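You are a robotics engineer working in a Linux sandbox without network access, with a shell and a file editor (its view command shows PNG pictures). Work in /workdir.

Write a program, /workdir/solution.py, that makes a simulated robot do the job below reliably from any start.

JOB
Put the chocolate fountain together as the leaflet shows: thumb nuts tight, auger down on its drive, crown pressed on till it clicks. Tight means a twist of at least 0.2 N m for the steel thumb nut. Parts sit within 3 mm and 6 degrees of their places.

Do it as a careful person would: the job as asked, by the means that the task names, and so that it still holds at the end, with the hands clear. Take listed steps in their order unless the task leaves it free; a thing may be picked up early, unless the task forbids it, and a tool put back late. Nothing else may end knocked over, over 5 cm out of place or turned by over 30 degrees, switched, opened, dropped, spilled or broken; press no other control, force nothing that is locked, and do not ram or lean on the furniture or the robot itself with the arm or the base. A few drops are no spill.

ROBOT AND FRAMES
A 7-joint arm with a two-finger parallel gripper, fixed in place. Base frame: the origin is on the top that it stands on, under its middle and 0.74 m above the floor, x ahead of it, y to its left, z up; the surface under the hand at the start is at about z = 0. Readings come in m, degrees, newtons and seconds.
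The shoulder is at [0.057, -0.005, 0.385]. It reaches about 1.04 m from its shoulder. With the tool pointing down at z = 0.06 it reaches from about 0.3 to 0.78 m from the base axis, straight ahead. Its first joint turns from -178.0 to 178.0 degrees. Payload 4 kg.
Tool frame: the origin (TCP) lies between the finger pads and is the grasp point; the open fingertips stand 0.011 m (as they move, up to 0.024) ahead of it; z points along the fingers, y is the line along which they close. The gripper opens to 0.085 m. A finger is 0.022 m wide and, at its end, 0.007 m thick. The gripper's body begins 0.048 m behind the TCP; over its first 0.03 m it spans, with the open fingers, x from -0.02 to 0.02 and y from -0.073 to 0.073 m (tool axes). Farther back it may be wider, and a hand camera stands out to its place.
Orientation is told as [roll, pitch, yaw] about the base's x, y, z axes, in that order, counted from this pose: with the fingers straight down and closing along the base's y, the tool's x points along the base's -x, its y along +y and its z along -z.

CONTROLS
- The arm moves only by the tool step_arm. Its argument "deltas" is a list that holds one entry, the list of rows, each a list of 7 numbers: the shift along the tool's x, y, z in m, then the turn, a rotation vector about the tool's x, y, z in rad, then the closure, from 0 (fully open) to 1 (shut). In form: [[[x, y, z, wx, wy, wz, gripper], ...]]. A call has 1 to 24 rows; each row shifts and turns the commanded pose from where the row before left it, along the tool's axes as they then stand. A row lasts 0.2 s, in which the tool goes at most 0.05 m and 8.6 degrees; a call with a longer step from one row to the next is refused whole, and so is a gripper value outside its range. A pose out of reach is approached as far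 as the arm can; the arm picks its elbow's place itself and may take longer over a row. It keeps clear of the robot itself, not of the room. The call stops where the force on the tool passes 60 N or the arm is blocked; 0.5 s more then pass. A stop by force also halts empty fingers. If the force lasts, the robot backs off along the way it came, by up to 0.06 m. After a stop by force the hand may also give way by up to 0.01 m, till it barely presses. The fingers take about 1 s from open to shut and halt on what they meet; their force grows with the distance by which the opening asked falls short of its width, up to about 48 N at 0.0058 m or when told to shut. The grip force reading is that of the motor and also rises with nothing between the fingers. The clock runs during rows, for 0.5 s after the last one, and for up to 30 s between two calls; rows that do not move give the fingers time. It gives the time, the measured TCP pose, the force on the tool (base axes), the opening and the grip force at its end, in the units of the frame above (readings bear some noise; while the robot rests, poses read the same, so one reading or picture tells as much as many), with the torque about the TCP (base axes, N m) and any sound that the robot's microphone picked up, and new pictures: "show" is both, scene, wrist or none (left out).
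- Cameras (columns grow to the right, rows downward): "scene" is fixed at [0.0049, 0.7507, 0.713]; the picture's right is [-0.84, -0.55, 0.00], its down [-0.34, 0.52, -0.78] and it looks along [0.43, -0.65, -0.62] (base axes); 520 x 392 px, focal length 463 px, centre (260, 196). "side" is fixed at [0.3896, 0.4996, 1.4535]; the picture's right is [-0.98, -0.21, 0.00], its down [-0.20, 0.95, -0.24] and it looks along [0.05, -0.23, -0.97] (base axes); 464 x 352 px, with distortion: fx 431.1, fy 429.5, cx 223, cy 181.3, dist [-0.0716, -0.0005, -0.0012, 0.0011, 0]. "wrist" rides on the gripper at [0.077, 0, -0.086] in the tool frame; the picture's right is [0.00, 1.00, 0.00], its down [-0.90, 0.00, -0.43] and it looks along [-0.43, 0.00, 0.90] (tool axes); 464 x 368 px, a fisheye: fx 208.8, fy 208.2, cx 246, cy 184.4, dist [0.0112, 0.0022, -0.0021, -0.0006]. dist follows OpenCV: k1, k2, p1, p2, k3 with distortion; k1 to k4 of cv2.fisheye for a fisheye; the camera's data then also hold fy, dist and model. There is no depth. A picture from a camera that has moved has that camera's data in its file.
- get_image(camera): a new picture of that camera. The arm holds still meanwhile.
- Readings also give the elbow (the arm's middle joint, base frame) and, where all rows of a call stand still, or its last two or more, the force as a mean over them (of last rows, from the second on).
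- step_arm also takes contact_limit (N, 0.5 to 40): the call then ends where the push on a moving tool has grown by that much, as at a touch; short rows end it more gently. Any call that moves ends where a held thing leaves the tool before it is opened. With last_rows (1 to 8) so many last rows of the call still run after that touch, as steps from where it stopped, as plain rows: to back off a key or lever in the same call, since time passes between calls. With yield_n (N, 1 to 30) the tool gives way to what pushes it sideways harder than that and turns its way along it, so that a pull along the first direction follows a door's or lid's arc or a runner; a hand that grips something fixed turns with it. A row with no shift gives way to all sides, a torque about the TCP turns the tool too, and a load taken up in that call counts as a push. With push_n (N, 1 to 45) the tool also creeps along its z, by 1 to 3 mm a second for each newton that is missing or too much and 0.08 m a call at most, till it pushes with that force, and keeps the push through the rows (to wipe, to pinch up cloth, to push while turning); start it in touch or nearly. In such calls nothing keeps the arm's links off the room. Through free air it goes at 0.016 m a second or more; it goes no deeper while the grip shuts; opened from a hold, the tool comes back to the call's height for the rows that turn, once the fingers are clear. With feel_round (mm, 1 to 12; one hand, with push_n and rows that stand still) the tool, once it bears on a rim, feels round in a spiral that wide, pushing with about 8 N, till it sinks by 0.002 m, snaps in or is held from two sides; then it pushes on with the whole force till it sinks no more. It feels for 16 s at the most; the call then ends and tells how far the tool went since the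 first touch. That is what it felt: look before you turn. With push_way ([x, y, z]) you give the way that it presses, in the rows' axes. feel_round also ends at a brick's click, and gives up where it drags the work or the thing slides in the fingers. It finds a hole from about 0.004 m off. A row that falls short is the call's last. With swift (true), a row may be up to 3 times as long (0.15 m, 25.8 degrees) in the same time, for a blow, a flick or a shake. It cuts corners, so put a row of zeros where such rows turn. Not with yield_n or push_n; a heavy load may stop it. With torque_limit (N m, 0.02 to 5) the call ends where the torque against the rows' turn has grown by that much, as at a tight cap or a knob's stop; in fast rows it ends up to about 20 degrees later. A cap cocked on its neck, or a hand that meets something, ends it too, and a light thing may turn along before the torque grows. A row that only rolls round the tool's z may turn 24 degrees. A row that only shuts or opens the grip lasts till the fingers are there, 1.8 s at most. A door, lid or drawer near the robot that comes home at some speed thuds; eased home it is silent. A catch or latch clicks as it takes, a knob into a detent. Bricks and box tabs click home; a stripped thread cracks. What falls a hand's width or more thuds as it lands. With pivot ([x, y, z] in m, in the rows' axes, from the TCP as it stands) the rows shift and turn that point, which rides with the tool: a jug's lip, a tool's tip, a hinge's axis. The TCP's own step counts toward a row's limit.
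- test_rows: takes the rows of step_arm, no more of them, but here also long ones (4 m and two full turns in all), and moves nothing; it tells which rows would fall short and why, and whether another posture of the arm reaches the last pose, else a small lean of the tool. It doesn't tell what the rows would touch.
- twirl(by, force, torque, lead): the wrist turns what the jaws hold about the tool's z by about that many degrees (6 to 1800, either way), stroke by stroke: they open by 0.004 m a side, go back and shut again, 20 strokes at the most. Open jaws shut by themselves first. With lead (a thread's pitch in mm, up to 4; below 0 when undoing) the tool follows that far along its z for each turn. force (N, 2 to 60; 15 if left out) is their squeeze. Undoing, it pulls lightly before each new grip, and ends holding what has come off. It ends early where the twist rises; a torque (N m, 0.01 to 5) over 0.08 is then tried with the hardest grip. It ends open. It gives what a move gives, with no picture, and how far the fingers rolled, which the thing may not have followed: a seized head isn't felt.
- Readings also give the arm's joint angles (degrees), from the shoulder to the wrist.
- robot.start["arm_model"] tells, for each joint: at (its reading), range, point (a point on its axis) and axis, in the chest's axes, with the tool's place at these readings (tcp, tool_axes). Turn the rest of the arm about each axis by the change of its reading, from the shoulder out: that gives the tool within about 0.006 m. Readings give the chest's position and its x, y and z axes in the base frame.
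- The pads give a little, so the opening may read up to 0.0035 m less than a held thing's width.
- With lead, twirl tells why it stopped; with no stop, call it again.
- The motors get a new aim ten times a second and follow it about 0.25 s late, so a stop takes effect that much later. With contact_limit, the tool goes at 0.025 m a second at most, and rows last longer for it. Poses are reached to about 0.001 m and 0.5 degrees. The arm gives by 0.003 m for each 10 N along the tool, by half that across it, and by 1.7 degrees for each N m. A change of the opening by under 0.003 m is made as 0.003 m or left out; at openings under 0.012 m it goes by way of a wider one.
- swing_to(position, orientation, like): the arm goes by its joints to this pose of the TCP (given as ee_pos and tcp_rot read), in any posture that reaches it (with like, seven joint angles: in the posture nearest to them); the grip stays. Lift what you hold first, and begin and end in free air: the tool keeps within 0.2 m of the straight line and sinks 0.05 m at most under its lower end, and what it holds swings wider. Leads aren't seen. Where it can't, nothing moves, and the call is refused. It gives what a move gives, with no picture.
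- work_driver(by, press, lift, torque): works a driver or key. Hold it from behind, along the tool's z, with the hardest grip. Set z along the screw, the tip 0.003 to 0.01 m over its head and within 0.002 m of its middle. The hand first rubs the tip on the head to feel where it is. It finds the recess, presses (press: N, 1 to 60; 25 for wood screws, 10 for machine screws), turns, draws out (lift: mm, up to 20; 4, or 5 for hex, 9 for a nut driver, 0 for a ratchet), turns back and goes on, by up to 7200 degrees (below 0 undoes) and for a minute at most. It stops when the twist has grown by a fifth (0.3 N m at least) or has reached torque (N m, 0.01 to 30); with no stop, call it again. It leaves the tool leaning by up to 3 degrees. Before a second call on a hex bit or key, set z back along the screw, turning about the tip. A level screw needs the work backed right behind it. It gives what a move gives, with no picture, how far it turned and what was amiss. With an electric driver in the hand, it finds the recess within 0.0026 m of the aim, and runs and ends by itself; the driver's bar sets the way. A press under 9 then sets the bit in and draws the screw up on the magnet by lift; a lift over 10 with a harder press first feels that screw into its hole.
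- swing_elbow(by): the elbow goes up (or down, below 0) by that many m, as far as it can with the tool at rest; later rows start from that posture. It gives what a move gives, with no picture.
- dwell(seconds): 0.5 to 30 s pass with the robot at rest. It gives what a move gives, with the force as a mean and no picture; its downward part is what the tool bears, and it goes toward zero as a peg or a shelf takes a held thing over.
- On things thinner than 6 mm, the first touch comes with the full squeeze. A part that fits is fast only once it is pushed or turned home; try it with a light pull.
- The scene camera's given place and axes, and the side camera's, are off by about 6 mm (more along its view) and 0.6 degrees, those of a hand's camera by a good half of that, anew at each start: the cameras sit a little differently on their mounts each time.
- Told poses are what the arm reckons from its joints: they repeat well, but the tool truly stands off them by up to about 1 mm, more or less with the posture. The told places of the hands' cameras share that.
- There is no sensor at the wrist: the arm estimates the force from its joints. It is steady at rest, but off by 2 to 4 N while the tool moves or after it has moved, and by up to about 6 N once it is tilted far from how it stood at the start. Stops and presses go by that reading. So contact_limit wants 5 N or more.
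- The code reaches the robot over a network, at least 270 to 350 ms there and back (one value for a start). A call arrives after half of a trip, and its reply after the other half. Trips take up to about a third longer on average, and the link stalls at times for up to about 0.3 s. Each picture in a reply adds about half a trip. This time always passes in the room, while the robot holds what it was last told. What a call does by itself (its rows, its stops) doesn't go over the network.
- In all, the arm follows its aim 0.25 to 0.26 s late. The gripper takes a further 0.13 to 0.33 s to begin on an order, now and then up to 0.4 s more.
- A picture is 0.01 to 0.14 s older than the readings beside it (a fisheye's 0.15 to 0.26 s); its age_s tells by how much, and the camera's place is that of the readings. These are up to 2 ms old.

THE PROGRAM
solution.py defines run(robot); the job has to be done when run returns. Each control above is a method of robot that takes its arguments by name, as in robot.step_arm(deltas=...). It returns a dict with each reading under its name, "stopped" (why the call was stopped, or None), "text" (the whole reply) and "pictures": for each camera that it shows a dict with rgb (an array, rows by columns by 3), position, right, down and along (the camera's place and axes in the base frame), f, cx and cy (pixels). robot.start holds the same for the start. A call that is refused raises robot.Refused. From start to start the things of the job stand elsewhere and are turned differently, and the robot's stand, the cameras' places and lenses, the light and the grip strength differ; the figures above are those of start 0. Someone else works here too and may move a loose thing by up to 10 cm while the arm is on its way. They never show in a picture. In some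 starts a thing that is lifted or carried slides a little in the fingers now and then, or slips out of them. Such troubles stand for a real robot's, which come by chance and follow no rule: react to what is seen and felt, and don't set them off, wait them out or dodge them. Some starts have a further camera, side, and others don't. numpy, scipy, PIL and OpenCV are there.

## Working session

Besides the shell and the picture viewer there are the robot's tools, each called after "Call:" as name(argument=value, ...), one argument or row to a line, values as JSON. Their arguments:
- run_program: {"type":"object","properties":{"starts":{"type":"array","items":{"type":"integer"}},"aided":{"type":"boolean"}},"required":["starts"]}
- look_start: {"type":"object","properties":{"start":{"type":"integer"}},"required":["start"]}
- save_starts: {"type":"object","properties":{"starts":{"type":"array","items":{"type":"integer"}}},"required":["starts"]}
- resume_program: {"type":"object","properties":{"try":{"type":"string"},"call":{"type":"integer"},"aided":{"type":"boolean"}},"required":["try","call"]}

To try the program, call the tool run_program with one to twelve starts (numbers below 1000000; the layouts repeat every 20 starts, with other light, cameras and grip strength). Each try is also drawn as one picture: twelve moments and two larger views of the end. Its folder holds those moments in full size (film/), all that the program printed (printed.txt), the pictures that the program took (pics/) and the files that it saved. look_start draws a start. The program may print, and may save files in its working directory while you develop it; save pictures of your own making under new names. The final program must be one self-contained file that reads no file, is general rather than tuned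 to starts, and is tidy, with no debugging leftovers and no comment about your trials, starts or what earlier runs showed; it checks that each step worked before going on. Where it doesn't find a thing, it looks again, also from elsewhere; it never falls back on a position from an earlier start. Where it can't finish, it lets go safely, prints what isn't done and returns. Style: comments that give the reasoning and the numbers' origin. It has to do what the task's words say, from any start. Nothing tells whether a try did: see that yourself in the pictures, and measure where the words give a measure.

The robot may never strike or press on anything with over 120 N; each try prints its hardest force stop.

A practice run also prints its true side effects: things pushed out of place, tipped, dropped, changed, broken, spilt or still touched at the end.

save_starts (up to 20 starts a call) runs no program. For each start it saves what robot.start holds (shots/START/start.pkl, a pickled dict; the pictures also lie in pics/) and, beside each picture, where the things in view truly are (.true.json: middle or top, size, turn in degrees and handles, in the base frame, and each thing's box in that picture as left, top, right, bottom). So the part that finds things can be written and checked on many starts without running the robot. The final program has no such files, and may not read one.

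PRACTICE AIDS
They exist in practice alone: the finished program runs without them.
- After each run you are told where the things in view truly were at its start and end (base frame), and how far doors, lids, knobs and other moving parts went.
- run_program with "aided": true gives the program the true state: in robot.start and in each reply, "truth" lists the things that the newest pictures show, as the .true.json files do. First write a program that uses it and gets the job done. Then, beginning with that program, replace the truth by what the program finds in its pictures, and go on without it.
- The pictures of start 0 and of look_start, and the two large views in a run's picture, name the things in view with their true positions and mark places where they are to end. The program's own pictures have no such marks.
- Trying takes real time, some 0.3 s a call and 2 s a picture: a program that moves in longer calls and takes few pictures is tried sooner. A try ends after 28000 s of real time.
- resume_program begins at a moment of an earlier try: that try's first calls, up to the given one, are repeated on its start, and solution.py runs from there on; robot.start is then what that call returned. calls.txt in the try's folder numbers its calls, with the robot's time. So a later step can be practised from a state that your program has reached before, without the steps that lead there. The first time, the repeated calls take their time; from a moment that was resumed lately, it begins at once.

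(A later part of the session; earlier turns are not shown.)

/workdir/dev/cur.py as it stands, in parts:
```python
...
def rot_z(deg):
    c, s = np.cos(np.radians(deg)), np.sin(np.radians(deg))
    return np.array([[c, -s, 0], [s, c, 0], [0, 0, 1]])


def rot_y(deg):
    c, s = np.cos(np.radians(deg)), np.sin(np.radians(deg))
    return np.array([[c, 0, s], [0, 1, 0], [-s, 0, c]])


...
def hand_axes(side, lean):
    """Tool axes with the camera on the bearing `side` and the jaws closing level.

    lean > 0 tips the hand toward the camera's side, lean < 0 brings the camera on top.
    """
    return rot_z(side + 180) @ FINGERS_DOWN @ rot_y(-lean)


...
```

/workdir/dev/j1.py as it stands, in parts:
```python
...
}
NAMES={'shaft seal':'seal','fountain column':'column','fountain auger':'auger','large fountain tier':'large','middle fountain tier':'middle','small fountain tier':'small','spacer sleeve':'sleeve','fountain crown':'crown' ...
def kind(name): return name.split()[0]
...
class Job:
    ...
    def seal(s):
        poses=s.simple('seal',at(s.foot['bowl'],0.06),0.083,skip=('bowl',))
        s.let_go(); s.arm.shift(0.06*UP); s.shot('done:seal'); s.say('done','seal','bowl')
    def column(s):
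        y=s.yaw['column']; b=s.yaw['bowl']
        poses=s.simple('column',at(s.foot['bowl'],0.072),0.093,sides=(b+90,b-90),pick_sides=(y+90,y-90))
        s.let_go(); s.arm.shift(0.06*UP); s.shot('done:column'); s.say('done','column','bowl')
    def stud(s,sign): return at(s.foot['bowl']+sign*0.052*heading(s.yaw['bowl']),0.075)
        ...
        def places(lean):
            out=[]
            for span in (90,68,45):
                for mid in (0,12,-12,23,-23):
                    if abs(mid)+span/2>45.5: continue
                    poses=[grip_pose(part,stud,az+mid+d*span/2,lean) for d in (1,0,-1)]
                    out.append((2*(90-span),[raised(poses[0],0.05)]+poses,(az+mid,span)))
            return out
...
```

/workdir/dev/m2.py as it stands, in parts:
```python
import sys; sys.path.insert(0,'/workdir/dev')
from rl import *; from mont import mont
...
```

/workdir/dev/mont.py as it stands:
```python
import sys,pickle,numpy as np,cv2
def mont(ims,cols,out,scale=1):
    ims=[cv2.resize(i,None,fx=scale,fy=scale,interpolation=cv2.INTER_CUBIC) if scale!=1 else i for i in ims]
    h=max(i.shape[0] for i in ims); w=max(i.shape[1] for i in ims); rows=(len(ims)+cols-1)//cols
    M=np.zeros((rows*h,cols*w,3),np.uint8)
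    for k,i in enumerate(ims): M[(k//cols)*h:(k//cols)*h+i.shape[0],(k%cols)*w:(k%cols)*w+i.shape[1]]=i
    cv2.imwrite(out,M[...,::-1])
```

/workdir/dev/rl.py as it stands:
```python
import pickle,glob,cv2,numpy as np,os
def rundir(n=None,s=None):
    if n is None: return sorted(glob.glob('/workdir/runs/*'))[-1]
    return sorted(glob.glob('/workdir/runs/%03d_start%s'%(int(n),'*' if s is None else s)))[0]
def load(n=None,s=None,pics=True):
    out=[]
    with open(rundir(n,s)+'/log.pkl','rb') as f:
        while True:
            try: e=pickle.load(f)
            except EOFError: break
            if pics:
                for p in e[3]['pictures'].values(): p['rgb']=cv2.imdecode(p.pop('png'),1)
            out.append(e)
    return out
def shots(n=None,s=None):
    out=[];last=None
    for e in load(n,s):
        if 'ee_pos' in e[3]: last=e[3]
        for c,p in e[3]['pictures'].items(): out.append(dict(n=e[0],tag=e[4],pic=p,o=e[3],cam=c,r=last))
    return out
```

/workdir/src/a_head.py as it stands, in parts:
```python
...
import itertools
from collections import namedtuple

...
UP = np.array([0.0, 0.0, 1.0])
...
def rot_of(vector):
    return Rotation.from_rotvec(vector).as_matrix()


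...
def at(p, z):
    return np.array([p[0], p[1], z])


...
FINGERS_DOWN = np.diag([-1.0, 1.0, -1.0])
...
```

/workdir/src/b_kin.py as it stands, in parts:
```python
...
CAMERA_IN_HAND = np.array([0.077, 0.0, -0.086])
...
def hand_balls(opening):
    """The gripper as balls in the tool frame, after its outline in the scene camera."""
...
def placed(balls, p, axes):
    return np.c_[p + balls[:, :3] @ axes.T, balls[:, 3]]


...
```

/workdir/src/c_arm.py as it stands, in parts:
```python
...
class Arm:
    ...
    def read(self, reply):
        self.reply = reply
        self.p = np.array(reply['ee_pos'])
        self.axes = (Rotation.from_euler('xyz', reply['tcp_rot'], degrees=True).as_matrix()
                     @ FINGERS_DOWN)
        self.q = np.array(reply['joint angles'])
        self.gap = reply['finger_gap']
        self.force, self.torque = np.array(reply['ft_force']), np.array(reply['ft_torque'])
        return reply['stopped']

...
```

View /workdir/v/a.png

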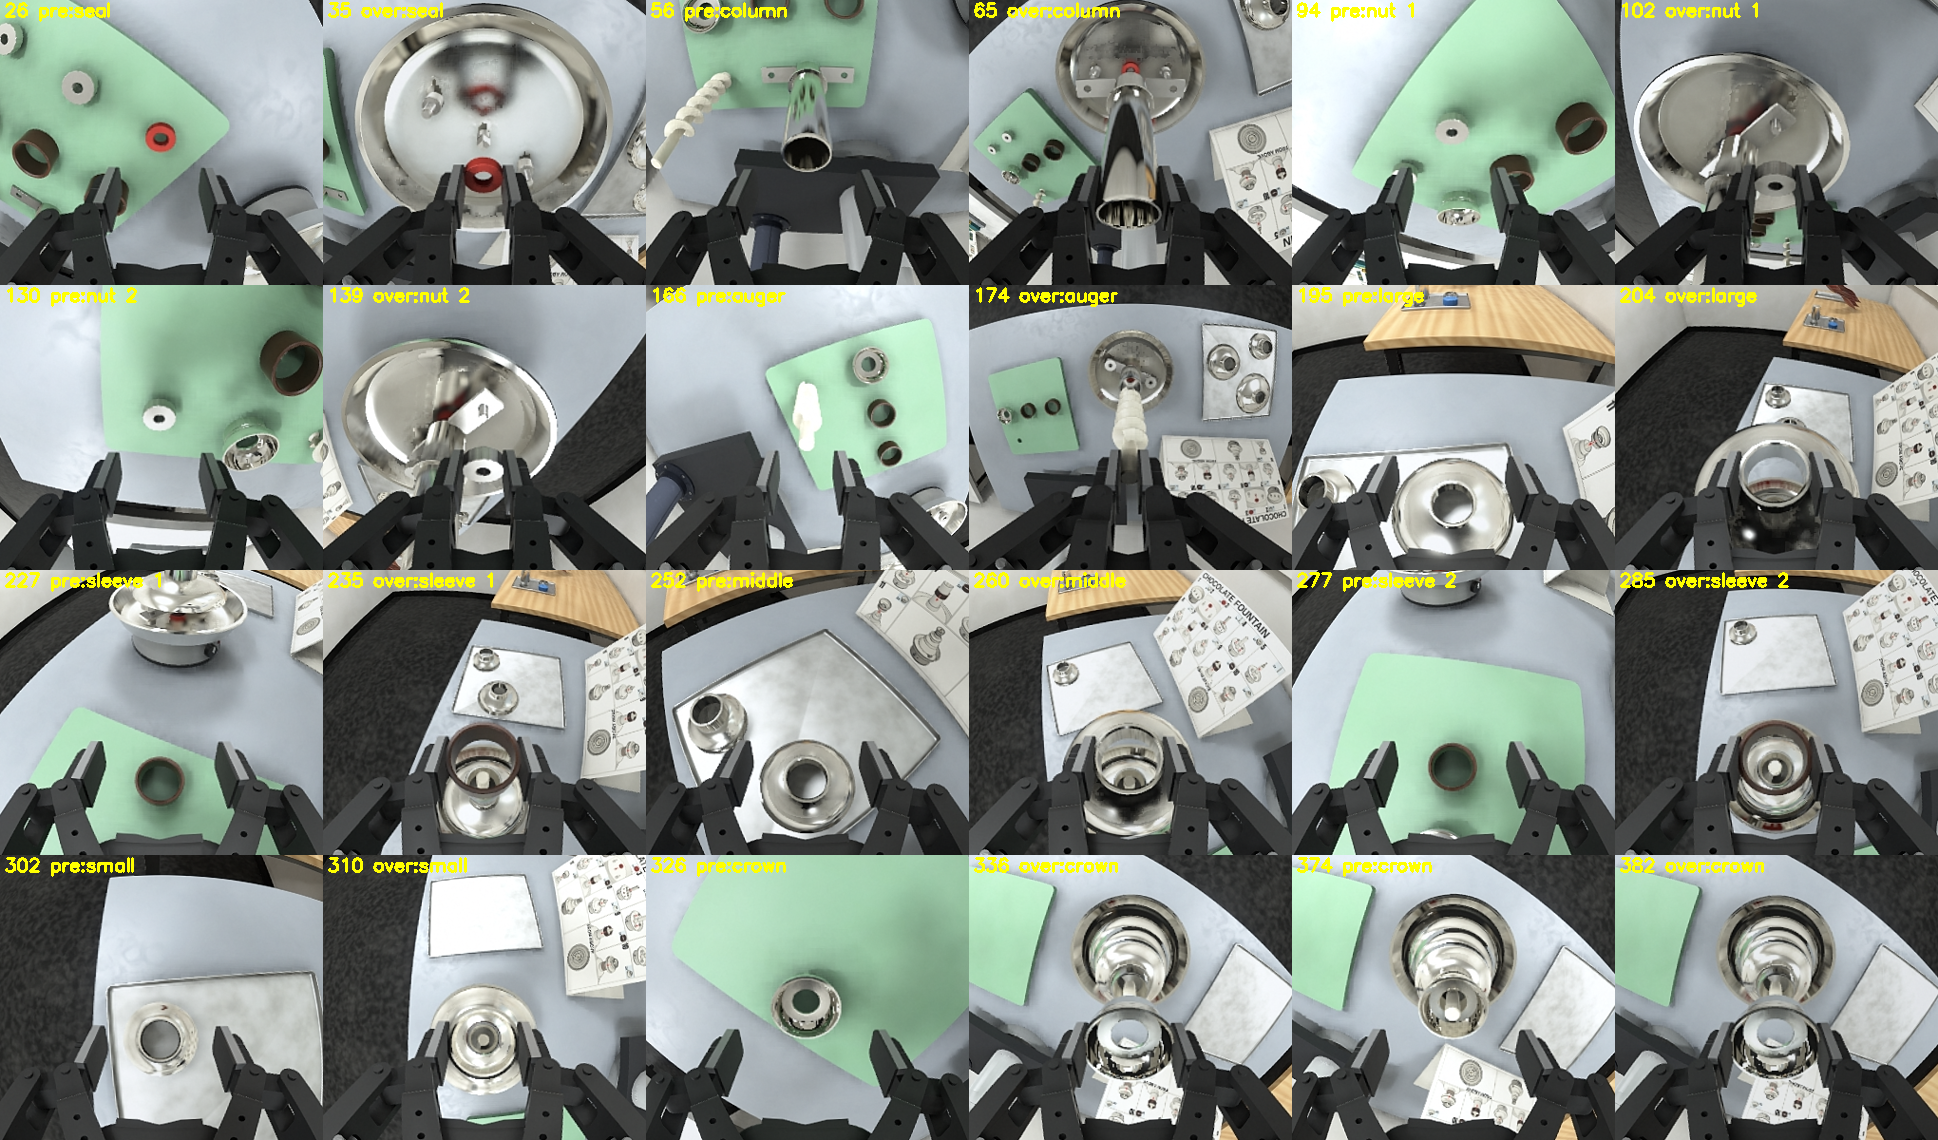

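```bash
cd /workdir
python3 - <<'E'
import json,glob,numpy as np
for s in range(20):
    T={}
    for f in glob.glob(f'shots/{s}/pics/*.true.json'):
        d=json.load(open(f)); d=d if isinstance(d,list) else d.get('things',d)
        for t in d: T.setdefault((t['name'],tuple(t['centre'])),t)
    o=[]
    for key in ('fountain tray','chocolate fountain base','fountain parts board','fountain leaflet'):
        for (n,c),t in T.items():
            if n==key: o.append(f"{n.split()[-1]} r{np.hypot(c[0],c[1]):.2f} b{np.degrees(np.arctan2(c[1],c[0])):.0f} y{t['yaw']:.0f} z{t['foot_top_z'][0]}")
    parts=[(np.hypot(c[0],c[1]),np.degrees(np.arctan2(c[1],c[0]))) for (n,c),t in T.items() if any(k in n for k in('tier','nut','seal','sleeve','crown','auger','column'))]
    parts=np.array(parts)
    print(s,' | '.join(o),'parts',len(parts),'r %.2f-%.2f b %.0f..%.0f'%(parts[:,0].min(),parts[:,0].max(),parts[:,1].min(),parts[:,1].max()))
E
```

```text
0 tray r0.77 b-14 y133 z0.0 | base r0.49 b-3 y127 z0.0 parts 11 r 0.25-0.87 b -20..67
1 tray r0.64 b-8 y136 z0.0 | base r0.48 b18 y49 z0.0 parts 11 r 0.31-0.75 b -16..81
2 base r0.40 b17 y46 z0.0 | board r0.38 b66 y131 z0.0 parts 11 r 0.28-0.77 b -16..85
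3 base r0.52 b21 y137 z0.0 | board r0.42 b61 y133 z0.0 parts 11 r 0.32-0.77 b -9..78
4 base r0.56 b13 y99 z0.0 | board r0.40 b52 y146 z0.0 parts 11 r 0.31-0.88 b -16..66
5 base r0.48 b11 y-121 z0.0 | board r0.39 b49 y128 z0.0 parts 11 r 0.29-0.86 b -15..66
6 base r0.48 b19 y33 z0.0 | board r0.38 b57 y131 z0.0 parts 11 r 0.28-0.80 b -12..75
7 tray r0.71 b-10 y134 z0.0 | base r0.59 b13 y-39 z0.0 | leaflet r0.46 b-36 y143 z0.0 parts 11 r 0.32-0.82 b -17..61
8 base r0.48 b16 y113 z0.0 | board r0.40 b58 y127 z0.0 parts 11 r 0.29-0.78 b -19..76
9 tray r0.66 b-47 y96 z0.0 | base r0.47 b-18 y-114 z0.0 | leaflet r0.47 b-74 y88 z0.0 parts 11 r 0.26-0.77 b -55..48
10 tray r0.57 b-43 y92 z0.0 | base r0.44 b-16 y-3 z0.0 parts 11 r 0.28-0.68 b -52..51
11 base r0.55 b39 y9 z0.0 | board r0.36 b68 y177 z0.0 parts 11 r 0.25-0.92 b 21..82
12 base r0.55 b39 y113 z0.0 | board r0.39 b73 y-179 z0.0 parts 11 r 0.28-0.93 b 21..86
13 base r0.42 b15 y143 z0.0 parts 11 r 0.27-0.81 b -18..79
14 tray r0.71 b-9 y132 z0.0 | base r0.48 b9 y-34 z0.0 | leaflet r0.47 b-36 y117 z0.0 parts 11 r 0.28-0.82 b -16..66
15 base r0.45 b11 y162 z0.0 parts 11 r 0.23-0.80 b -17..75
16 base r0.52 b13 y-143 z0.0 parts 11 r 0.27-0.86 b -18..66
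17 base r0.47 b5 y-115 z0.0 | board r0.35 b54 y133 z0.0 parts 11 r 0.25-0.79 b -23..73
18 base r0.49 b16 y56 z0.0 | board r0.40 b54 y130 z0.0 parts 11 r 0.29-0.82 b -13..72
19 tray r0.67 b-57 y88 z0.0 | base r0.46 b-30 y-69 z0.0 | leaflet r0.45 b-90 y83 z0.0 parts 11 r 0.22-0.77 b -64..41
```

```bash
cd /workdir && cat > src/d_view.py <<'E'
# ---------------------------------------------------------------------------- pictures

def blurred(image, sigma):
    return cv2.GaussianBlur(image, (0, 0), sigma)


def sample(image, uv):
    """The image's values at a two-dimensional array of pixel places."""
    return cv2.remap(image, uv.astype(np.float32), None, cv2.INTER_LINEAR)


def edge_tensor(image, sigma, reach, floor):
    """Per pixel the products of the slopes (xx, xy, yy), summed over the colours.

    They are scaled by the strongest edge within `reach` pixels, so that a faint edge on dull
    steel counts nearly as much as a glint.  `floor` is the slope of the picture's grain.
    """
    smooth = blurred(image, sigma)
    gx, gy = (cv2.Sobel(smooth, cv2.CV_32F, *order, scale=1 / 8) for order in ((1, 0), (0, 1)))
    tensor = np.dstack([(a * b).mean(axis=2) for a, b in ((gx, gx), (gx, gy), (gy, gy))])
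    strongest = cv2.dilate(tensor[..., 0] + tensor[..., 2], np.ones((2 * reach + 1,) * 2))
    return tensor / (blurred(strongest, reach / 2) + floor ** 2)[..., None]


class View:
    """A picture of the hand camera, and where it was taken from."""

    def __init__(self, picture, p, axes, opening, mount):
        self.rgb = picture['rgb'].astype(np.float32)
        self.told = (np.array(picture['position']),
                     np.array([picture[name] for name in ('right', 'down', 'along')]))
        self.focal = np.array([picture['f'], picture['fy']])
        self.centre = np.array([picture['cx'], picture['cy']])
        self.lens = [*picture['dist'][::-1], 1]
        self.hand = placed(hand_balls(opening), p, axes)
        self.hand = self.hand[(self.hand[:, :3] - p) @ axes[:, 2] > -0.085]
        self.set_mount(mount)

    def set_mount(self, mount):
        """mount: how the camera's true place and turn differ from the told ones, in its axes."""
        position, basis = self.told
        self.origin, self.basis = position + mount[:3] @ basis, rot_of(mount[3:]).T @ basis

    def pixels(self, points):
        own = (points - self.origin) @ self.basis.T
        off = np.hypot(own[..., 0], own[..., 1]) + 1e-12
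        angle = np.arctan2(off, own[..., 2])
        scale = angle * np.polyval(self.lens, angle * angle) / off
        return own[..., :2] * scale[..., None] * self.focal + self.centre

    def on_level(self, uv, z):
        """Where the lines of sight through the pixels meet the height z."""
        flat = (uv - self.centre) / self.focal
        bent = np.linalg.norm(flat, axis=-1, keepdims=True) + 1e-12
        angle = bent / np.polyval(self.lens, bent * bent)
        angle = bent / np.polyval(self.lens, angle * angle)
        sight = np.concatenate([flat / bent * np.sin(angle), np.cos(angle)], -1) @ self.basis
        return self.origin + sight * (z - self.origin[2]) / np.minimum(sight[..., 2:], -1e-3)

    @cached_property
    def in_lens(self):
        """1 inside the fisheye's image circle, which ends 63 degrees off its axis."""
        mask = np.zeros(self.rgb.shape[:2], np.float32)
        cv2.circle(mask, tuple(map(int, self.centre)), int(1.1 * self.focal[0]), 1, -1)
        mask[:2], mask[-2:], mask[:, :2], mask[:, -2:] = 0, 0, 0, 0
        return mask

    @cached_property
    def open_view(self):
        """1 where the picture shows the room and not the hand."""
        mask = self.in_lens.copy()
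        for ball, uv in zip(self.hand, self.pixels(self.hand[:, :3])):
            size = self.focal[0] * (ball[3] + 0.002) / np.linalg.norm(ball[:3] - self.origin)
            cv2.circle(mask, tuple(map(int, uv)), int(size) + 1, 0, -1)
        return mask

    @cached_property
    def edges(self):
        """The edge tensor at twice the picture's size, so that it can be read between pixels."""
        large = cv2.resize(self.rgb, None, fx=2, fy=2, interpolation=cv2.INTER_CUBIC)
        return edge_tensor(large, 1.0, 3, 1.5)

    def shows(self, points):
        """For each point whether it is in the picture and not behind the hand."""
        sight = points - self.origin
        far = np.linalg.norm(sight, axis=1, keepdims=True)
        offsets = self.hand[:, :3] - self.origin
        along = np.minimum(sight / far @ offsets.T, far)
        miss = (offsets ** 2).sum(axis=1) - 2 * along * (sight / far @ offsets.T) + along ** 2
        hidden = (miss < (self.hand[:, 3] + 0.0005) ** 2).any(axis=1)
        return (sample(self.in_lens, self.pixels(points)[None])[0] > 0.9) & ~hidden

    def colours(self, points):
        return sample(self.rgb, self.pixels(np.reshape(points, (-1, 1, 3))))[:, 0]

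    def edge_match(self, points, tangents):
        """0 to 1 for each point of a drawn edge: how well the picture has an edge along it."""
        uv = self.pixels(points)
        way = self.pixels(points + 1e-4 * tangents) - uv
        x, y = way[..., 0], way[..., 1]
        t = sample(self.edges, 2 * uv + 0.5)
        across = (t[..., 0] * y * y - 2 * t[..., 1] * x * y + t[..., 2] * x * x) / (x * x + y * y)
        # An edge that crosses the drawn one speaks against it.
        return np.maximum(2 * across - t[..., 0] - t[..., 2], -0.1)


# ---------------------------------------------------------------------------- fitting shapes

Pose = namedtuple('Pose', 'foot axes score')


def circle(radius, z, x=0.0):
    """A level circle as rows (point, tangent)."""
    a = np.linspace(0, 2 * np.pi, int(np.clip(2600 * radius, 20, 90)), endpoint=False)
    c, s = np.cos(a), np.sin(a)
    return np.c_[x + radius * c, radius * s, z + 0 * a, -s, c, 0 * a]


def line(a, b):
    way = np.subtract(b, a)
    count = int(np.linalg.norm(way) / 0.003) + 2
    return np.c_[np.linspace(a, b, count), np.tile(way / np.linalg.norm(way), (count, 1))]


def unhidden(wire, body, eye):
    """Which points of a wire the rings (inner, outer, bottom, top) of a body leave in sight."""
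    sight = eye - wire[:, :3]
    sight /= np.linalg.norm(sight, axis=1, keepdims=True)
    way = wire[:, None, :3] + np.geomspace(0.001, 0.2, 40)[:, None] * sight[:, None]
    rho, z = np.hypot(way[..., 0], way[..., 1]), way[..., 2]
    free = np.ones(len(wire), bool)
    for inner, outer, bottom, top in body:
        free &= ~((rho > inner + 1e-4) & (rho < outer - 1e-4) & (z > bottom) & (z < top)).any(1)
    return free


def fit(views, wire, body, foot, axes, spread):
    """The pose near the given one that lays a wire best on the pictures' edges.

    spread: how far off it may be, along its own x, y, z in m and about them in degrees.
    The score runs from 0 to 1; it is 0 where too little of the wire is in sight.
    """
    seen = []
    for view in views:
        keep = (view.shows(foot + wire[:, :3] @ axes.T)
                & unhidden(wire, body, (view.origin - foot) @ axes))
        seen.append(wire[keep])
    count = sum(map(len, seen))
    if count < 0.2 * len(wire):
        return Pose(foot, axes, 0.0)
    spread = np.r_[spread[:3], np.radians(spread[3:])]

    def scores(changes):
        turned = (axes @ rot_of(changes[:, 3:])).transpose(0, 2, 1)
        feet = (foot + changes[:, :3] @ axes.T)[:, None]
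        return sum(view.edge_match(feet + own[:, :3] @ turned, own[:, 3:] @ turned).sum(axis=1)
                   for view, own in zip(views, seen) if len(own)) / count

    # A cloud of poses is drawn together round its best ones; unlike a descent it gets past the
    # side peaks that the reflections in the steel make.
    rng = np.random.default_rng(0)
    cloud = rng.normal(size=(900, 6))
    for shrink in 0.3 * 0.66 ** np.arange(9):
        value = scores(cloud * spread) - 0.004 * (cloud[:, spread > 0] ** 2).sum(axis=1)
        best = cloud[np.argsort(-value)[:16]]
        children = best[rng.integers(16, size=240) * rng.integers(1, 17, size=240) // 16]
        steps = best[rng.integers(16, size=240)] - best[rng.integers(16, size=240)]
        cloud = np.vstack([best, children + 0.4 * steps + shrink * rng.normal(size=(240, 6))])
    change = best[:4].mean(axis=0) * spread
    return Pose(foot + axes @ change[:3], axes @ rot_of(change[3:]), float(scores(change[None])[0]))


E
sed -i 's/^from collections import namedtuple$/from collections import namedtuple\nfrom functools import cached_property/' src/a_head.py
cat > dev/vx.py <<'E'
import sys,glob,pickle,json,os; sys.path.insert(0,'/workdir/dev')
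for f in sorted(glob.glob('/workdir/src/*.py')): exec(compile(open(f).read(),f,'exec'))
from rl import shots,load
from mont import mont
NAMES={'shaft seal':'seal','fountain column':'column','fountain auger':'auger','large fountain tier':'large','middle fountain tier':'middle','small fountain tier':'small','spacer sleeve':'sleeve','fountain crown':'crown','steel thumb nut':'nut','chocolate fountain base':'bowl','fountain leaflet':'leaflet','fountain tray':'tray','fountain parts board':'board'}
def pose_of(r): return np.array(r['ee_pos']),Rotation.from_euler('xyz',r['tcp_rot'],degrees=True).as_matrix()@FINGERS_DOWN
def view_of(s,mount=np.zeros(6)):
    v=View(s['pic'],*pose_of(s['r']),min(s['r']['finger_gap'],0.085),mount); v.tag=s['tag']; v.n=s['n']; v.r=s['r']
    v.truth=[dict(t,k=NAMES[t['name']],foot=at(t['centre'],t['foot_top_z'][0])) for t in (s['o'].get('truth') or []) if t['name'] in NAMES]
    return v
def wrist(n,s): return [x for x in shots(n,s) if x['cam']=='wrist']
def crop(v,pt,half,scale,wires=(),text=''):
    c=v.pixels(np.array(pt)); M=np.array([[scale,0,half*scale-scale*c[0]],[0,scale,half*scale-scale*c[1]]])
    im=cv2.warpAffine(np.clip(v.rgb,0,255).astype(np.uint8),M,(int(2*half*scale),)*2,flags=cv2.INTER_CUBIC)
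    for P,col in wires:
        for u in v.pixels(P)@M[:,:2].T+M[:,2]: cv2.circle(im,(int(round(u[0]*16)),int(round(u[1]*16))),14,col,-1,cv2.LINE_AA,4)
    cv2.putText(im,text,(3,14),0,0.45,(255,255,0),1); return im
def drawn(v,wire,body,P):
    W=P.foot+wire[:,:3]@P.axes.T
    return W[v.shows(W)&unhidden(wire,body,(v.origin-P.foot)@P.axes)]
E
cat > dev/t1.py <<'E'
exec(open('/workdir/dev/vx.py').read())
import time
SH={'seal':(np.vstack([circle(.013,.008),circle(.006,.008),circle(.013,0),circle(.006,0)]),[(.006,.013,0,.008)]),
'nut':(np.vstack([circle(.0128,.015),circle(.004,.015)]),[(.004,.0128,0,.015)]),
'sleeve':(np.vstack([circle(.023,.023),circle(.02,.023),circle(.023,0),circle(.02,0)]),[(.02,.023,0,.023)])}
ims=[]
for s in wrist(17,9):
    if s['tag']!='cal': continue
    v=view_of(s)
    for t in v.truth:
        if t['k'] in SH:
            t0=time.time(); P=fit([v],*SH[t['k']],t['foot'],np.eye(3),(.004,.004,0,0,0,0))
            print(s['n'],t['k'],np.round(1000*(P.foot-t['foot']),1),round(P.score,2),round(time.time()-t0,2))
            ims.append(crop(v,P.foot+.01*UP,36,4,[(drawn(v,*SH[t['k']],P),(0,255,255))],t['k']))
mont(ims,5,'/workdir/v/a.png')
E
python3 dev/t1.py
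```

```text
17 seal [-2.3 -2.   0. ] 0.65 0.17
17 sleeve [-1.7 -1.3  0. ] 0.51 0.07
17 sleeve [-1.9 -2.   0. ] 0.53 0.07
17 nut [-1.8 -2.9  0. ] 0.59 0.02
17 nut [-1.2 -2.4  0. ] 0.63 0.02
19 seal [ 1.  -2.2  0. ] 0.65 0.09
19 sleeve [ 2.1 -1.9  0. ] 0.46 0.06
19 sleeve [ 1.6 -2.7  0. ] 0.5 0.06
19 nut [ 1.7 -3.9  0. ] 0.6 0.02
19 nut [ 2.2 -3.9  0. ] 0.62 0.02
21 seal [2.8 0.1 0. ] 0.66 0.09
21 sleeve [3.3 0.6 0. ] 0.52 0.07
21 sleeve [ 3.1 -0.   0. ] 0.48 0.08
21 nut [ 3.3 -0.4  0. ] 0.62 0.03
21 nut [ 4.  -0.4  0. ] 0.61 0.03
23 seal [0.8 3.4 0. ] 0.64 0.1
23 sleeve [1.6 4.  0. ] 0.5 0.07
23 sleeve [1.3 2.9 0. ] 0.47 0.07
23 nut [1.5 2.7 0. ] 0.6 0.03
23 nut [2.1 2.3 0. ] 0.57 0.03
```

View /workdir/v/a.png

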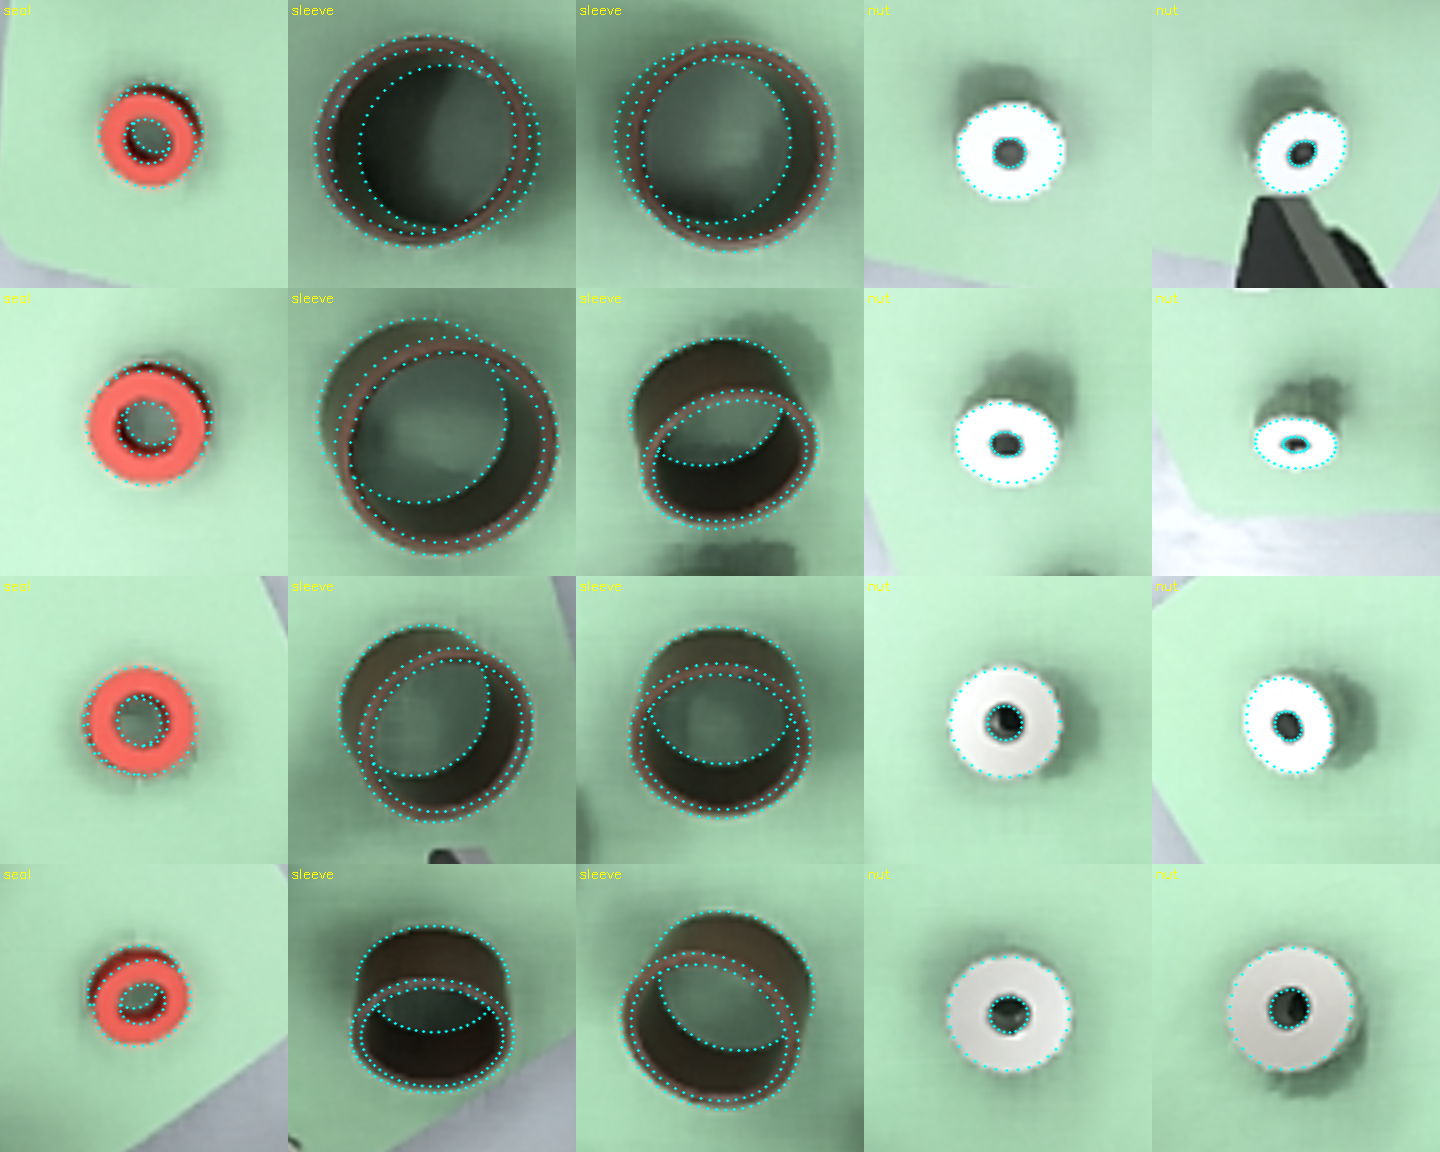

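```bash
cd /workdir && cat > dev/t2.py <<'E'
exec(open('/workdir/dev/vx.py').read())
SH={'seal':(np.vstack([circle(.013,.008),circle(.006,.008),circle(.013,0),circle(.006,0)]),[(.006,.013,0,.008)],.006),
'nut':(np.vstack([circle(.0128,.015),circle(.004,.015)]),[(.004,.0128,0,.015)],.015),
'sleeve':(np.vstack([circle(.023,.023),circle(.02,.023),circle(.023,0),circle(.02,0)]),[(.02,.023,0,.023)],.017)}
def ba(obs,marks,free_z=False):
    def res(x):
        out=[]
        for v in {o[0] for o in obs}: v.set_mount(x[:6])
        M=marks+np.c_[x[7:].reshape(-1,2),np.full(len(marks),x[6]*free_z)]
        out=[v.pixels(M[i])-uv for v,i,uv in obs]
        return np.r_[np.ravel(out)/0.25,x[:3]/0.004,x[3:6]/np.radians(0.35),x[6]/0.003]
    r=least_squares(res,np.zeros(7+2*len(marks)),loss='soft_l1',x_scale=0.001)
    cov=np.linalg.inv(r.jac.T@r.jac)
    return r.x,res(r.x)[:-7]*.25,np.sqrt(np.diag(cov))
M={}
for run,st in [(17,0),(17,7),(17,9),(17,10),(10,20),(10,22),(10,29),(10,32)]:
    V=[view_of(s) for s in wrist(run,st) if s['tag'] in('cal','board')]
    T=[t for t in V[1].truth if t['k'] in SH]
    marks=np.array([t['foot']+SH[t['k']][2]*UP for t in T]); obs=[]
    for v in V:
        for i,t in enumerate(T):
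            P=fit([v],*SH[t['k']][:2],t['foot'],np.eye(3),(.004,.004,0,0,0,0))
            if P.score>0.35: obs.append((v,i,v.pixels(P.foot+SH[t['k']][2]*UP)))
    for fz in (0,1):
        x,r,sd=ba(obs,marks,fz)
        print(run,st,len(obs),'t',np.round(x[:3]*1000,1),'r',np.round(np.degrees(x[3:6]),2),'z %.1f'%(x[6]*1000),'rms %.2f'%r.std(),'sd',np.round(sd[:3]*1000,2),np.round(np.degrees(sd[3:6]),2),'err',np.round(x[7:].reshape(-1,2).mean(0)*1000,1))
        if not fz: M[run,st]=x[:6]
pickle.dump(M,open('/workdir/dev/mounts.pkl','wb'))
E
python3 dev/t2.py
```

```text
17 0 25 t [ 1.9 -6.1 -1.5] r [-0.12 -0.02  0.14] z 0.0 rms 0.17 sd [0.35 0.44 1.14] [0.1  0.09 0.25] err [-0.1 -0.6]
17 0 25 t [ 1.9 -5.5 -2.1] r [-0.09 -0.03  0.19] z 0.9 rms 0.15 sd [0.34 0.54 1.17] [0.11 0.08 0.25] err [-0.1 -0.6]
17 7 25 t [-2.1  3.9 -0.8] r [-0.22  0.41 -0.37] z 0.0 rms 0.16 sd [0.35 0.48 1.05] [0.09 0.07 0.23] err [0.4 0.4]
17 7 25 t [-2.2  4.  -1. ] r [-0.22  0.41 -0.34] z 0.3 rms 0.16 sd [0.34 0.49 1.07] [0.09 0.07 0.23] err [0.4 0.4]
17 9 25 t [ 0.7  2.1 -0.2] r [-0.16  0.19 -0.37] z 0.0 rms 0.16 sd [0.34 0.48 1.1 ] [0.11 0.08 0.26] err [ 0.3 -0. ]
17 9 25 t [ 0.7  2.4 -0.5] r [-0.14  0.18 -0.35] z 0.6 rms 0.15 sd [0.34 0.56 1.14] [0.1  0.08 0.26] err [ 0.3 -0. ]
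17 10 24 t [ 0.1 -1.2 -5.8] r [ 0.04  0.2  -0.16] z 0.0 rms 0.23 sd [0.36 0.49 1.21] [0.11 0.09 0.25] err [-0.4 -0.2]
17 10 24 t [ 0.1 -1.4 -5.5] r [ 0.03  0.2  -0.2 ] z -0.5 rms 0.23 sd [0.36 0.57 1.25] [0.11 0.09 0.25] err [-0.5 -0.3]
10 20 35 t [-0.4  1.  -1.7] r [-0.08  0.14  0.09] z 0.0 rms 0.22 sd [0.26 0.26 0.73] [0.06 0.1  0.25] err [-0.5 -0.5]
10 20 35 t [-0.4  0.9 -1.7] r [-0.08  0.14  0.09] z -0.1 rms 0.22 sd [0.26 0.36 0.86] [0.07 0.1  0.25] err [-0.5 -0.5]
10 22 35 t [1.1 3.  1.1] r [-0.23  0.12  0.38] z -0.0 rms 0.18 sd [0.24 0.21 0.68] [0.06 0.11 0.28] err [-0.3  0.4]
10 22 35 t [1.1 3.  1.3] r [-0.22  0.12  0.4 ] z -0.1 rms 0.18 sd [0.25 0.23 0.74] [0.06 0.11 0.28] err [-0.3  0.4]
10 29 35 t [-1.4  3.   0.9] r [-0.05  0.04  0.07] z 0.0 rms 0.18 sd [0.22 0.21 0.68] [0.06 0.09 0.24] err [0.6 0.3]
10 29 35 t [-1.4  3.4  0.1] r [-0.03  0.04  0.09] z 1.0 rms 0.16 sd [0.22 0.27 0.75] [0.06 0.09 0.24] err [0.6 0.4]
10 32 34 t [ 0.1  1.2 -3.6] r [-0.2   0.13 -0.07] z -0.0 rms 0.38 sd [0.33 0.25 0.84] [0.06 0.11 0.26] err [0.7 1. ]
10 32 34 t [ 0.   1.9 -4.8] r [-0.15  0.13 -0.01] z 1.6 rms 0.33 sd [0.32 0.33 0.9 ] [0.07 0.11 0.25] err [0.6 1. ]
```

```bash
cd /workdir && cat > dev/t3.py <<'E'
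exec(open('/workdir/dev/vx.py').read())
s=[s for s in wrist(17,9) if s['tag']=='cal'][0]; v0=view_of(s); p0,a0=pose_of(s['r'])
B=a0.T@v0.told[1].T; print(B.T, a0.T@(v0.told[0]-p0))
def view_pose(target,dist,side,lean):
    axes=hand_axes(side,lean); along=axes@rot_y(8)@np.array([-0.43,0,0.903])
    return target-dist*along-axes@CAMERA_IN_HAND,axes
marks=np.array([t['foot']+.012*UP for t in v0.truth if t['k'] in('seal','nut','sleeve')]); C=marks.mean(0); print(np.round(marks-C,3))
import copy
def test(name,views):
    V=[]
    for (dx,dy),d,side,lean in views:
        p,a=view_pose(C+rot_z(side)@[dx,dy,0],d,side,lean); v=View(s['pic'],p,a,.085,np.zeros(6)); v.told=(p+a@CAMERA_IN_HAND,(a@B).T); v.set_mount(np.zeros(6)); V.append(v)
    obs=[(k,i) for k,v in enumerate(V) for i in range(len(marks)) if v.shows(marks[i]+circle(.02,0)[:,:3]).mean()>.9]
    def f(x):
        out=[]
        for k,i in obs:
            v=V[k]; v.set_mount(x[:6]); v.origin=v.origin+x[16+3*k:19+3*k]
            out.append(v.pixels(marks[i]+np.r_[x[6+2*i:8+2*i],0])/.2)
        return np.r_[np.ravel(out),x[:3]/.004,x[3:6]/np.radians(.35),x[16:]/.0003]
    n=16+3*len(V); f0=f(np.zeros(n)); J=np.array([(f(1e-6*e)-f0)/1e-6 for e in np.eye(n)]).T
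    sd=np.sqrt(np.diag(np.linalg.inv(J.T@J))); print(name,len(obs),np.round(sd[:3]*1000,2),np.round(np.degrees(sd[3:6]),3))
O=(0,0)
test('old',[(O,.4,0,-10),(O,.2,0,0),(O,.2,70,15),(O,.2,140,-15),(O,.2,210,10)])
test('shift',[(O,.4,0,-10),((0,.07),.2,0,-15),((0,-.07),.2,0,-15),(O,.2,90,-15),(O,.2,180,-15)])
test('shift2',[(O,.4,0,-10),((0,.1),.2,0,-15),((0,-.1),.2,0,-15),((0,.1),.2,90,10),((0,-.1),.2,180,-15),((0,-.1),.2,90,10)])
test('shift3',[(O,.4,0,-10),((0,.1),.2,0,-15),((0,-.1),.2,0,-15),((0,.1),.2,180,-15),((0,-.1),.2,180,-15)])
test('shift4',[(O,.4,0,-10),((0,.1),.22,-70,0),((0,-.1),.22,-70,0),((0,.1),.22,70,0),((0,-.1),.22,70,0)])
test('shift5',[(O,.4,0,-10),((0,.1),.24,-80,-10),((0,-.1),.24,-80,-10),((0,0),.22,0,20),((0,.1),.24,80,-10),((0,-.1),.24,80,-10)])
test('shift6',[(O,.4,0,-10),((0,.1),.2,-80,10),((0,-.1),.2,-80,10),((0,.1),.2,80,-15),((0,-.1),.2,80,-15)])
E
python3 dev/t3.py
```

```text
[[ 3.96456068e-04  9.99980427e-01 -6.91274988e-04]
 [-9.02894854e-01  8.91424693e-05 -4.30027738e-01]
 [-4.29977293e-01  7.60562846e-04  9.02854672e-01]] [ 0.07700285 -0.00035956 -0.0864338 ]
[[ 0.043 -0.062  0.   ]
 [-0.047 -0.07   0.   ]
 [-0.056  0.018  0.   ]
 [ 0.034  0.018  0.   ]
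 [ 0.025  0.097  0.   ]]
old 25 [0.41 0.44 1.03] [0.093 0.11  0.244]
shift 24 [0.37 0.43 0.58] [0.097 0.082 0.161]
shift2 29 [0.29 0.34 0.32] [0.074 0.058 0.081]
shift3 24 [0.3  0.4  0.35] [0.092 0.062 0.087]
shift4 23 [0.38 0.41 0.39] [0.087 0.074 0.087]
shift5 29 [0.4  0.42 0.4 ] [0.086 0.077 0.087]
shift6 24 [0.33 0.33 0.35] [0.072 0.068 0.084]
```

```bash
cd /workdir && cat > dev/t2b.py <<'E'
src=open('/workdir/dev/t2.py').read().split('M={}')[0]; exec(src)
M=pickle.load(open('/workdir/dev/mounts.pkl','rb'))
for run,st in [(17,0),(17,7),(17,9),(17,10),(15,20),(11,20)]:
    m0=M.get((run,st),M.get((10,st)))
    keys=[];marks=[];obs=[]
    for s in wrist(run,st):
        if not s['tag'].startswith(('cal','board','pre','at:','held')): continue
        v=view_of(s,m0)
        for t in v.truth:
            if t['k'] in SH and t['foot'][2]==0.02 and t['tilt']==0 and np.linalg.norm(t['foot']-v.origin)<0.35 and v.shows(t['foot']+circle(.02,.01)[:,:3]).mean()>.8:
                P=fit([v],*SH[t['k']][:2],t['foot'],np.eye(3),(.0015,.0015,0,0,0,0))
                key=tuple(t['foot'])
                if P.score>0.42:
                    if key not in keys: keys.append(key); marks.append(t['foot']+SH[t['k']][2]*UP)
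                    obs.append((v,keys.index(key),v.pixels(P.foot+SH[t['k']][2]*UP)))
        v.__dict__.pop('edges',None)
    x,r,sd=ba(obs,np.array(marks),0)
    print(run,st,len(obs),len(marks),'t',np.round(x[:3]*1000,1),'r',np.round(np.degrees(x[3:6]),2),'rms %.2f'%r.std(),'sd',np.round(sd[:3]*1000,2),np.round(np.degrees(sd[3:6]),2),'err',np.round(x[7:].reshape(-1,2).mean(0)*1000,1),'diff',np.round((x[:3]-m0[:3])*1000,1))
    M[run,st]=x[:6]
M[10,20]=M[15,20]
pickle.dump(M,open('/workdir/dev/mounts2.pkl','wb'))
E
python3 dev/t2b.py
```

```text
17 0 56 5 t [ 2.3 -5.9 -0.1] r [ 0.02 -0.17  0.29] rms 0.28 sd [0.19 0.19 0.12] [0.06 0.05 0.03] err [ 0.  -0.6] diff [0.4 0.2 1.3]
17 7 52 5 t [-1.4  3.3  0.3] r [-0.33  0.22 -0.47] rms 0.27 sd [0.19 0.17 0.13] [0.06 0.06 0.03] err [0.5 0.4] diff [ 0.7 -0.5  1.1]
17 9 54 5 t [0.7 1.8 0.5] r [-0.23  0.12 -0.18] rms 0.22 sd [0.16 0.14 0.1 ] [0.04 0.04 0.03] err [ 0.4 -0.1] diff [ 0.  -0.3  0.6]
17 10 55 5 t [-0.4 -0.4 -5.7] r [0.22 0.28 0.09] rms 0.25 sd [0.16 0.19 0.13] [0.06 0.05 0.03] err [-0.2 -0.1] diff [-0.5  0.8  0.1]
15 20 33 5 t [-0.1  1.7 -1.8] r [0.12 0.01 0.21] rms 0.30 sd [0.29 0.2  0.17] [0.06 0.08 0.04] err [-0.5 -0.3] diff [ 0.3  0.7 -0.1]
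11 20 26 5 t [ 0.1  1.7 -1.6] r [ 0.13 -0.05  0.19] rms 0.21 sd [0.34 0.26 0.23] [0.09 0.11 0.05] err [-0.3 -0.4] diff [0.6 0.8 0.1]
```

```bash
cd /workdir && cat > dev/t4.py <<'E'
exec(open('/workdir/dev/vx.py').read())
M=pickle.load(open('/workdir/dev/mounts2.pkl','rb'))
# (r,z) maps of edge evidence, per part
R={'large':(.08,.05),'middle':(.08,.05),'small':(.08,.05),'crown':(.04,.04),'column':(.04,.18),'bowl':(.115,.1),'nut':(.02,.02)}
FIRST={'large':np.vstack([circle(.0225,.042),circle(.02,.042)]),'crown':np.vstack([circle(.0285,.028)]),'column':np.vstack([circle(.019,.17),circle(.0175,.17)]),'bowl':circle(.104,.093),'nut':np.vstack([circle(.0128,.015),circle(.004,.015)])}
FIRST['middle']=FIRST['small']=FIRST['large']
acc={};cnt={}
A=np.linspace(0,2*np.pi,48,endpoint=False)
for run,st in [(17,0),(17,7),(17,9),(17,10)]:
    for s in wrist(run,st):
        tag=s['tag']
        if not tag.startswith(('cal','board','pre:','at:','held','tray','bowl','top','over','done:seal','done:col')): continue
        v=view_of(s,M[run,st])
        for t in v.truth:
            k=t['k']
            if k not in R or t['tilt']>1: continue
            top=t['foot']+t['size'][2]*UP
            if np.linalg.norm(top-v.origin)>(0.24 if k!='bowl' else .32) or v.shows(top+circle(.02,0)[:,:3]).mean()<.6: continue
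            if k in('large','middle','small','crown') and t['foot'][2]>.12 and not tag.endswith(k): continue
            P=fit([v],FIRST[k],[],t['foot'],np.eye(3),(.0006,.0006,0,0,0,0))
            rs=np.arange(0.002,R[k][0],.00025); zs=np.arange(-.004,R[k][1],.0005)
            m=np.zeros((len(zs),len(rs)));c=m.copy()
            for iz,z in enumerate(zs):
                pts=P.foot+np.stack([rs[:,None]*np.cos(A),rs[:,None]*np.sin(A),z+0*rs[:,None]*A],-1)
                ok=sample(v.open_view,v.pixels(pts))
                m[iz]=(v.edge_match(pts,np.c_[-np.sin(A),np.cos(A),0*A])*ok).sum(1); c[iz]=ok.sum(1)
            acc[k]=acc.get(k,0)+m; cnt[k]=cnt.get(k,0)+c
pickle.dump((acc,cnt),open('/workdir/dev/rz.pkl','wb'))
ims=[]
for k in acc:
    m=acc[k]/np.maximum(cnt[k],1); mx=maximum_filter(m,7); pk=np.argwhere((m==mx)&(m>.17))
    print(k,int(cnt[k].max()/48),sorted([(round(float(m[i,j]),2),round(2+j*.25,2),-4+i*.5) for i,j in pk],reverse=True)[:12])
    im=cv2.applyColorMap(np.clip(m[::-1]*500,0,255).astype(np.uint8),cv2.COLORMAP_INFERNO)[...,::-1]
    sc=1.2 if k in('bowl',) else 1 if k=='column' else 2
    im=cv2.resize(im,None,fx=sc,fy=2*sc*(.6 if k=='column' else 1)); cv2.putText(im,k,(3,14),0,.5,(255,255,255)); ims.append(im)
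mont(ims,3,'/workdir/v/a.png')
E
time python3 dev/t4.py
```

```text
bowl 62 [(0.49, np.float64(104.0), np.float64(93.5)), (0.44, np.float64(98.75), np.float64(92.0)), (0.42, np.float64(89.5), np.float64(67.0)), (0.2, np.float64(109.0), np.float64(53.5)), (0.2, np.float64(108.25), np.float64(56.0)), (0.2, np.float64(106.5), np.float64(72.5)), (0.2, np.float64(105.25), np.float64(78.0)), (0.18, np.float64(100.0), np.float64(71.5)), (0.18, np.float64(94.25), np.float64(82.0)), (0.18, np.float64(93.75), np.float64(84.0)), (0.18, np.float64(90.75), np.float64(46.0)), (0.18, np.float64(87.25), np.float64(98.5))]
column 84 [(0.27, np.float64(17.25), np.float64(170.0)), (0.21, np.float64(19.0), np.float64(169.5))]
crown 81 [(0.46, np.float64(12.0), np.float64(12.5)), (0.4, np.float64(28.5), np.float64(28.0)), (0.37, np.float64(27.0), np.float64(28.0)), (0.31, np.float64(21.0), np.float64(13.0)), (0.17, np.float64(15.5), np.float64(19.5))]
nut 78 [(0.69, np.float64(4.25), np.float64(15.0)), (0.61, np.float64(13.25), np.float64(15.0)), (0.2, np.float64(19.5), np.float64(5.0)), (0.19, np.float64(18.0), np.float64(0.5))]
large 24 [(0.35, np.float64(69.0), np.float64(4.0)), (0.35, np.float64(20.0), np.float64(41.5)), (0.29, np.float64(22.5), np.float64(43.5)), (0.29, np.float64(22.25), np.float64(41.0)), (0.29, np.float64(21.75), np.float64(38.0)), (0.26, np.float64(19.0), np.float64(26.5)), (0.22, np.float64(66.0), np.float64(1.5)), (0.22, np.float64(62.25), np.float64(7.0)), (0.22, np.float64(57.75), np.float64(19.0)), (0.22, np.float64(54.75), np.float64(22.5)), (0.22, np.float64(21.25), np.float64(21.0)), (0.21, np.float64(49.5), np.float64(28.5))]
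middle 17 [(0.5, np.float64(54.25), np.float64(6.5)), (0.45, np.float64(22.25), np.float64(40.5)), (0.45, np.float64(20.0), np.float64(41.5)), (0.39, np.float64(47.75), np.float64(13.0)), (0.39, np.float64(46.5), np.float64(21.0)), (0.39, np.float64(20.25), np.float64(45.0)), (0.39, np.float64(19.25), np.float64(47.0)), (0.37, np.float64(18.75), np.float64(28.0)), (0.36, np.float64(22.5), np.float64(44.5)), (0.35, np.float64(22.0), np.float64(37.0)), (0.32, np.float64(42.0), np.float64(29.0)), (0.25, np.float64(42.0), np.float64(23.5))]
small 22 [(0.44, np.float64(19.75), np.float64(41.5)), (0.36, np.float64(19.5), np.float64(45.0)), (0.34, np.float64(41.25), np.float64(14.5)), (0.33, np.float64(22.5), np.float64(42.0)), (0.31, np.float64(21.0), np.float64(29.5)), (0.28, np.float64(21.5), np.float64(25.0)), (0.27, np.float64(24.25), np.float64(27.5)), (0.27, np.float64(23.25), np.float64(38.5)), (0.27, np.float64(21.75), np.float64(22.0)), (0.26, np.float64(25.5), np.float64(19.5)), (0.26, np.float64(22.25), np.float64(16.5)), (0.25, np.float64(44.0), np.float64(3.5))]
real	2m35.285s
user	2m34.147s
sys	0m0.918s
```

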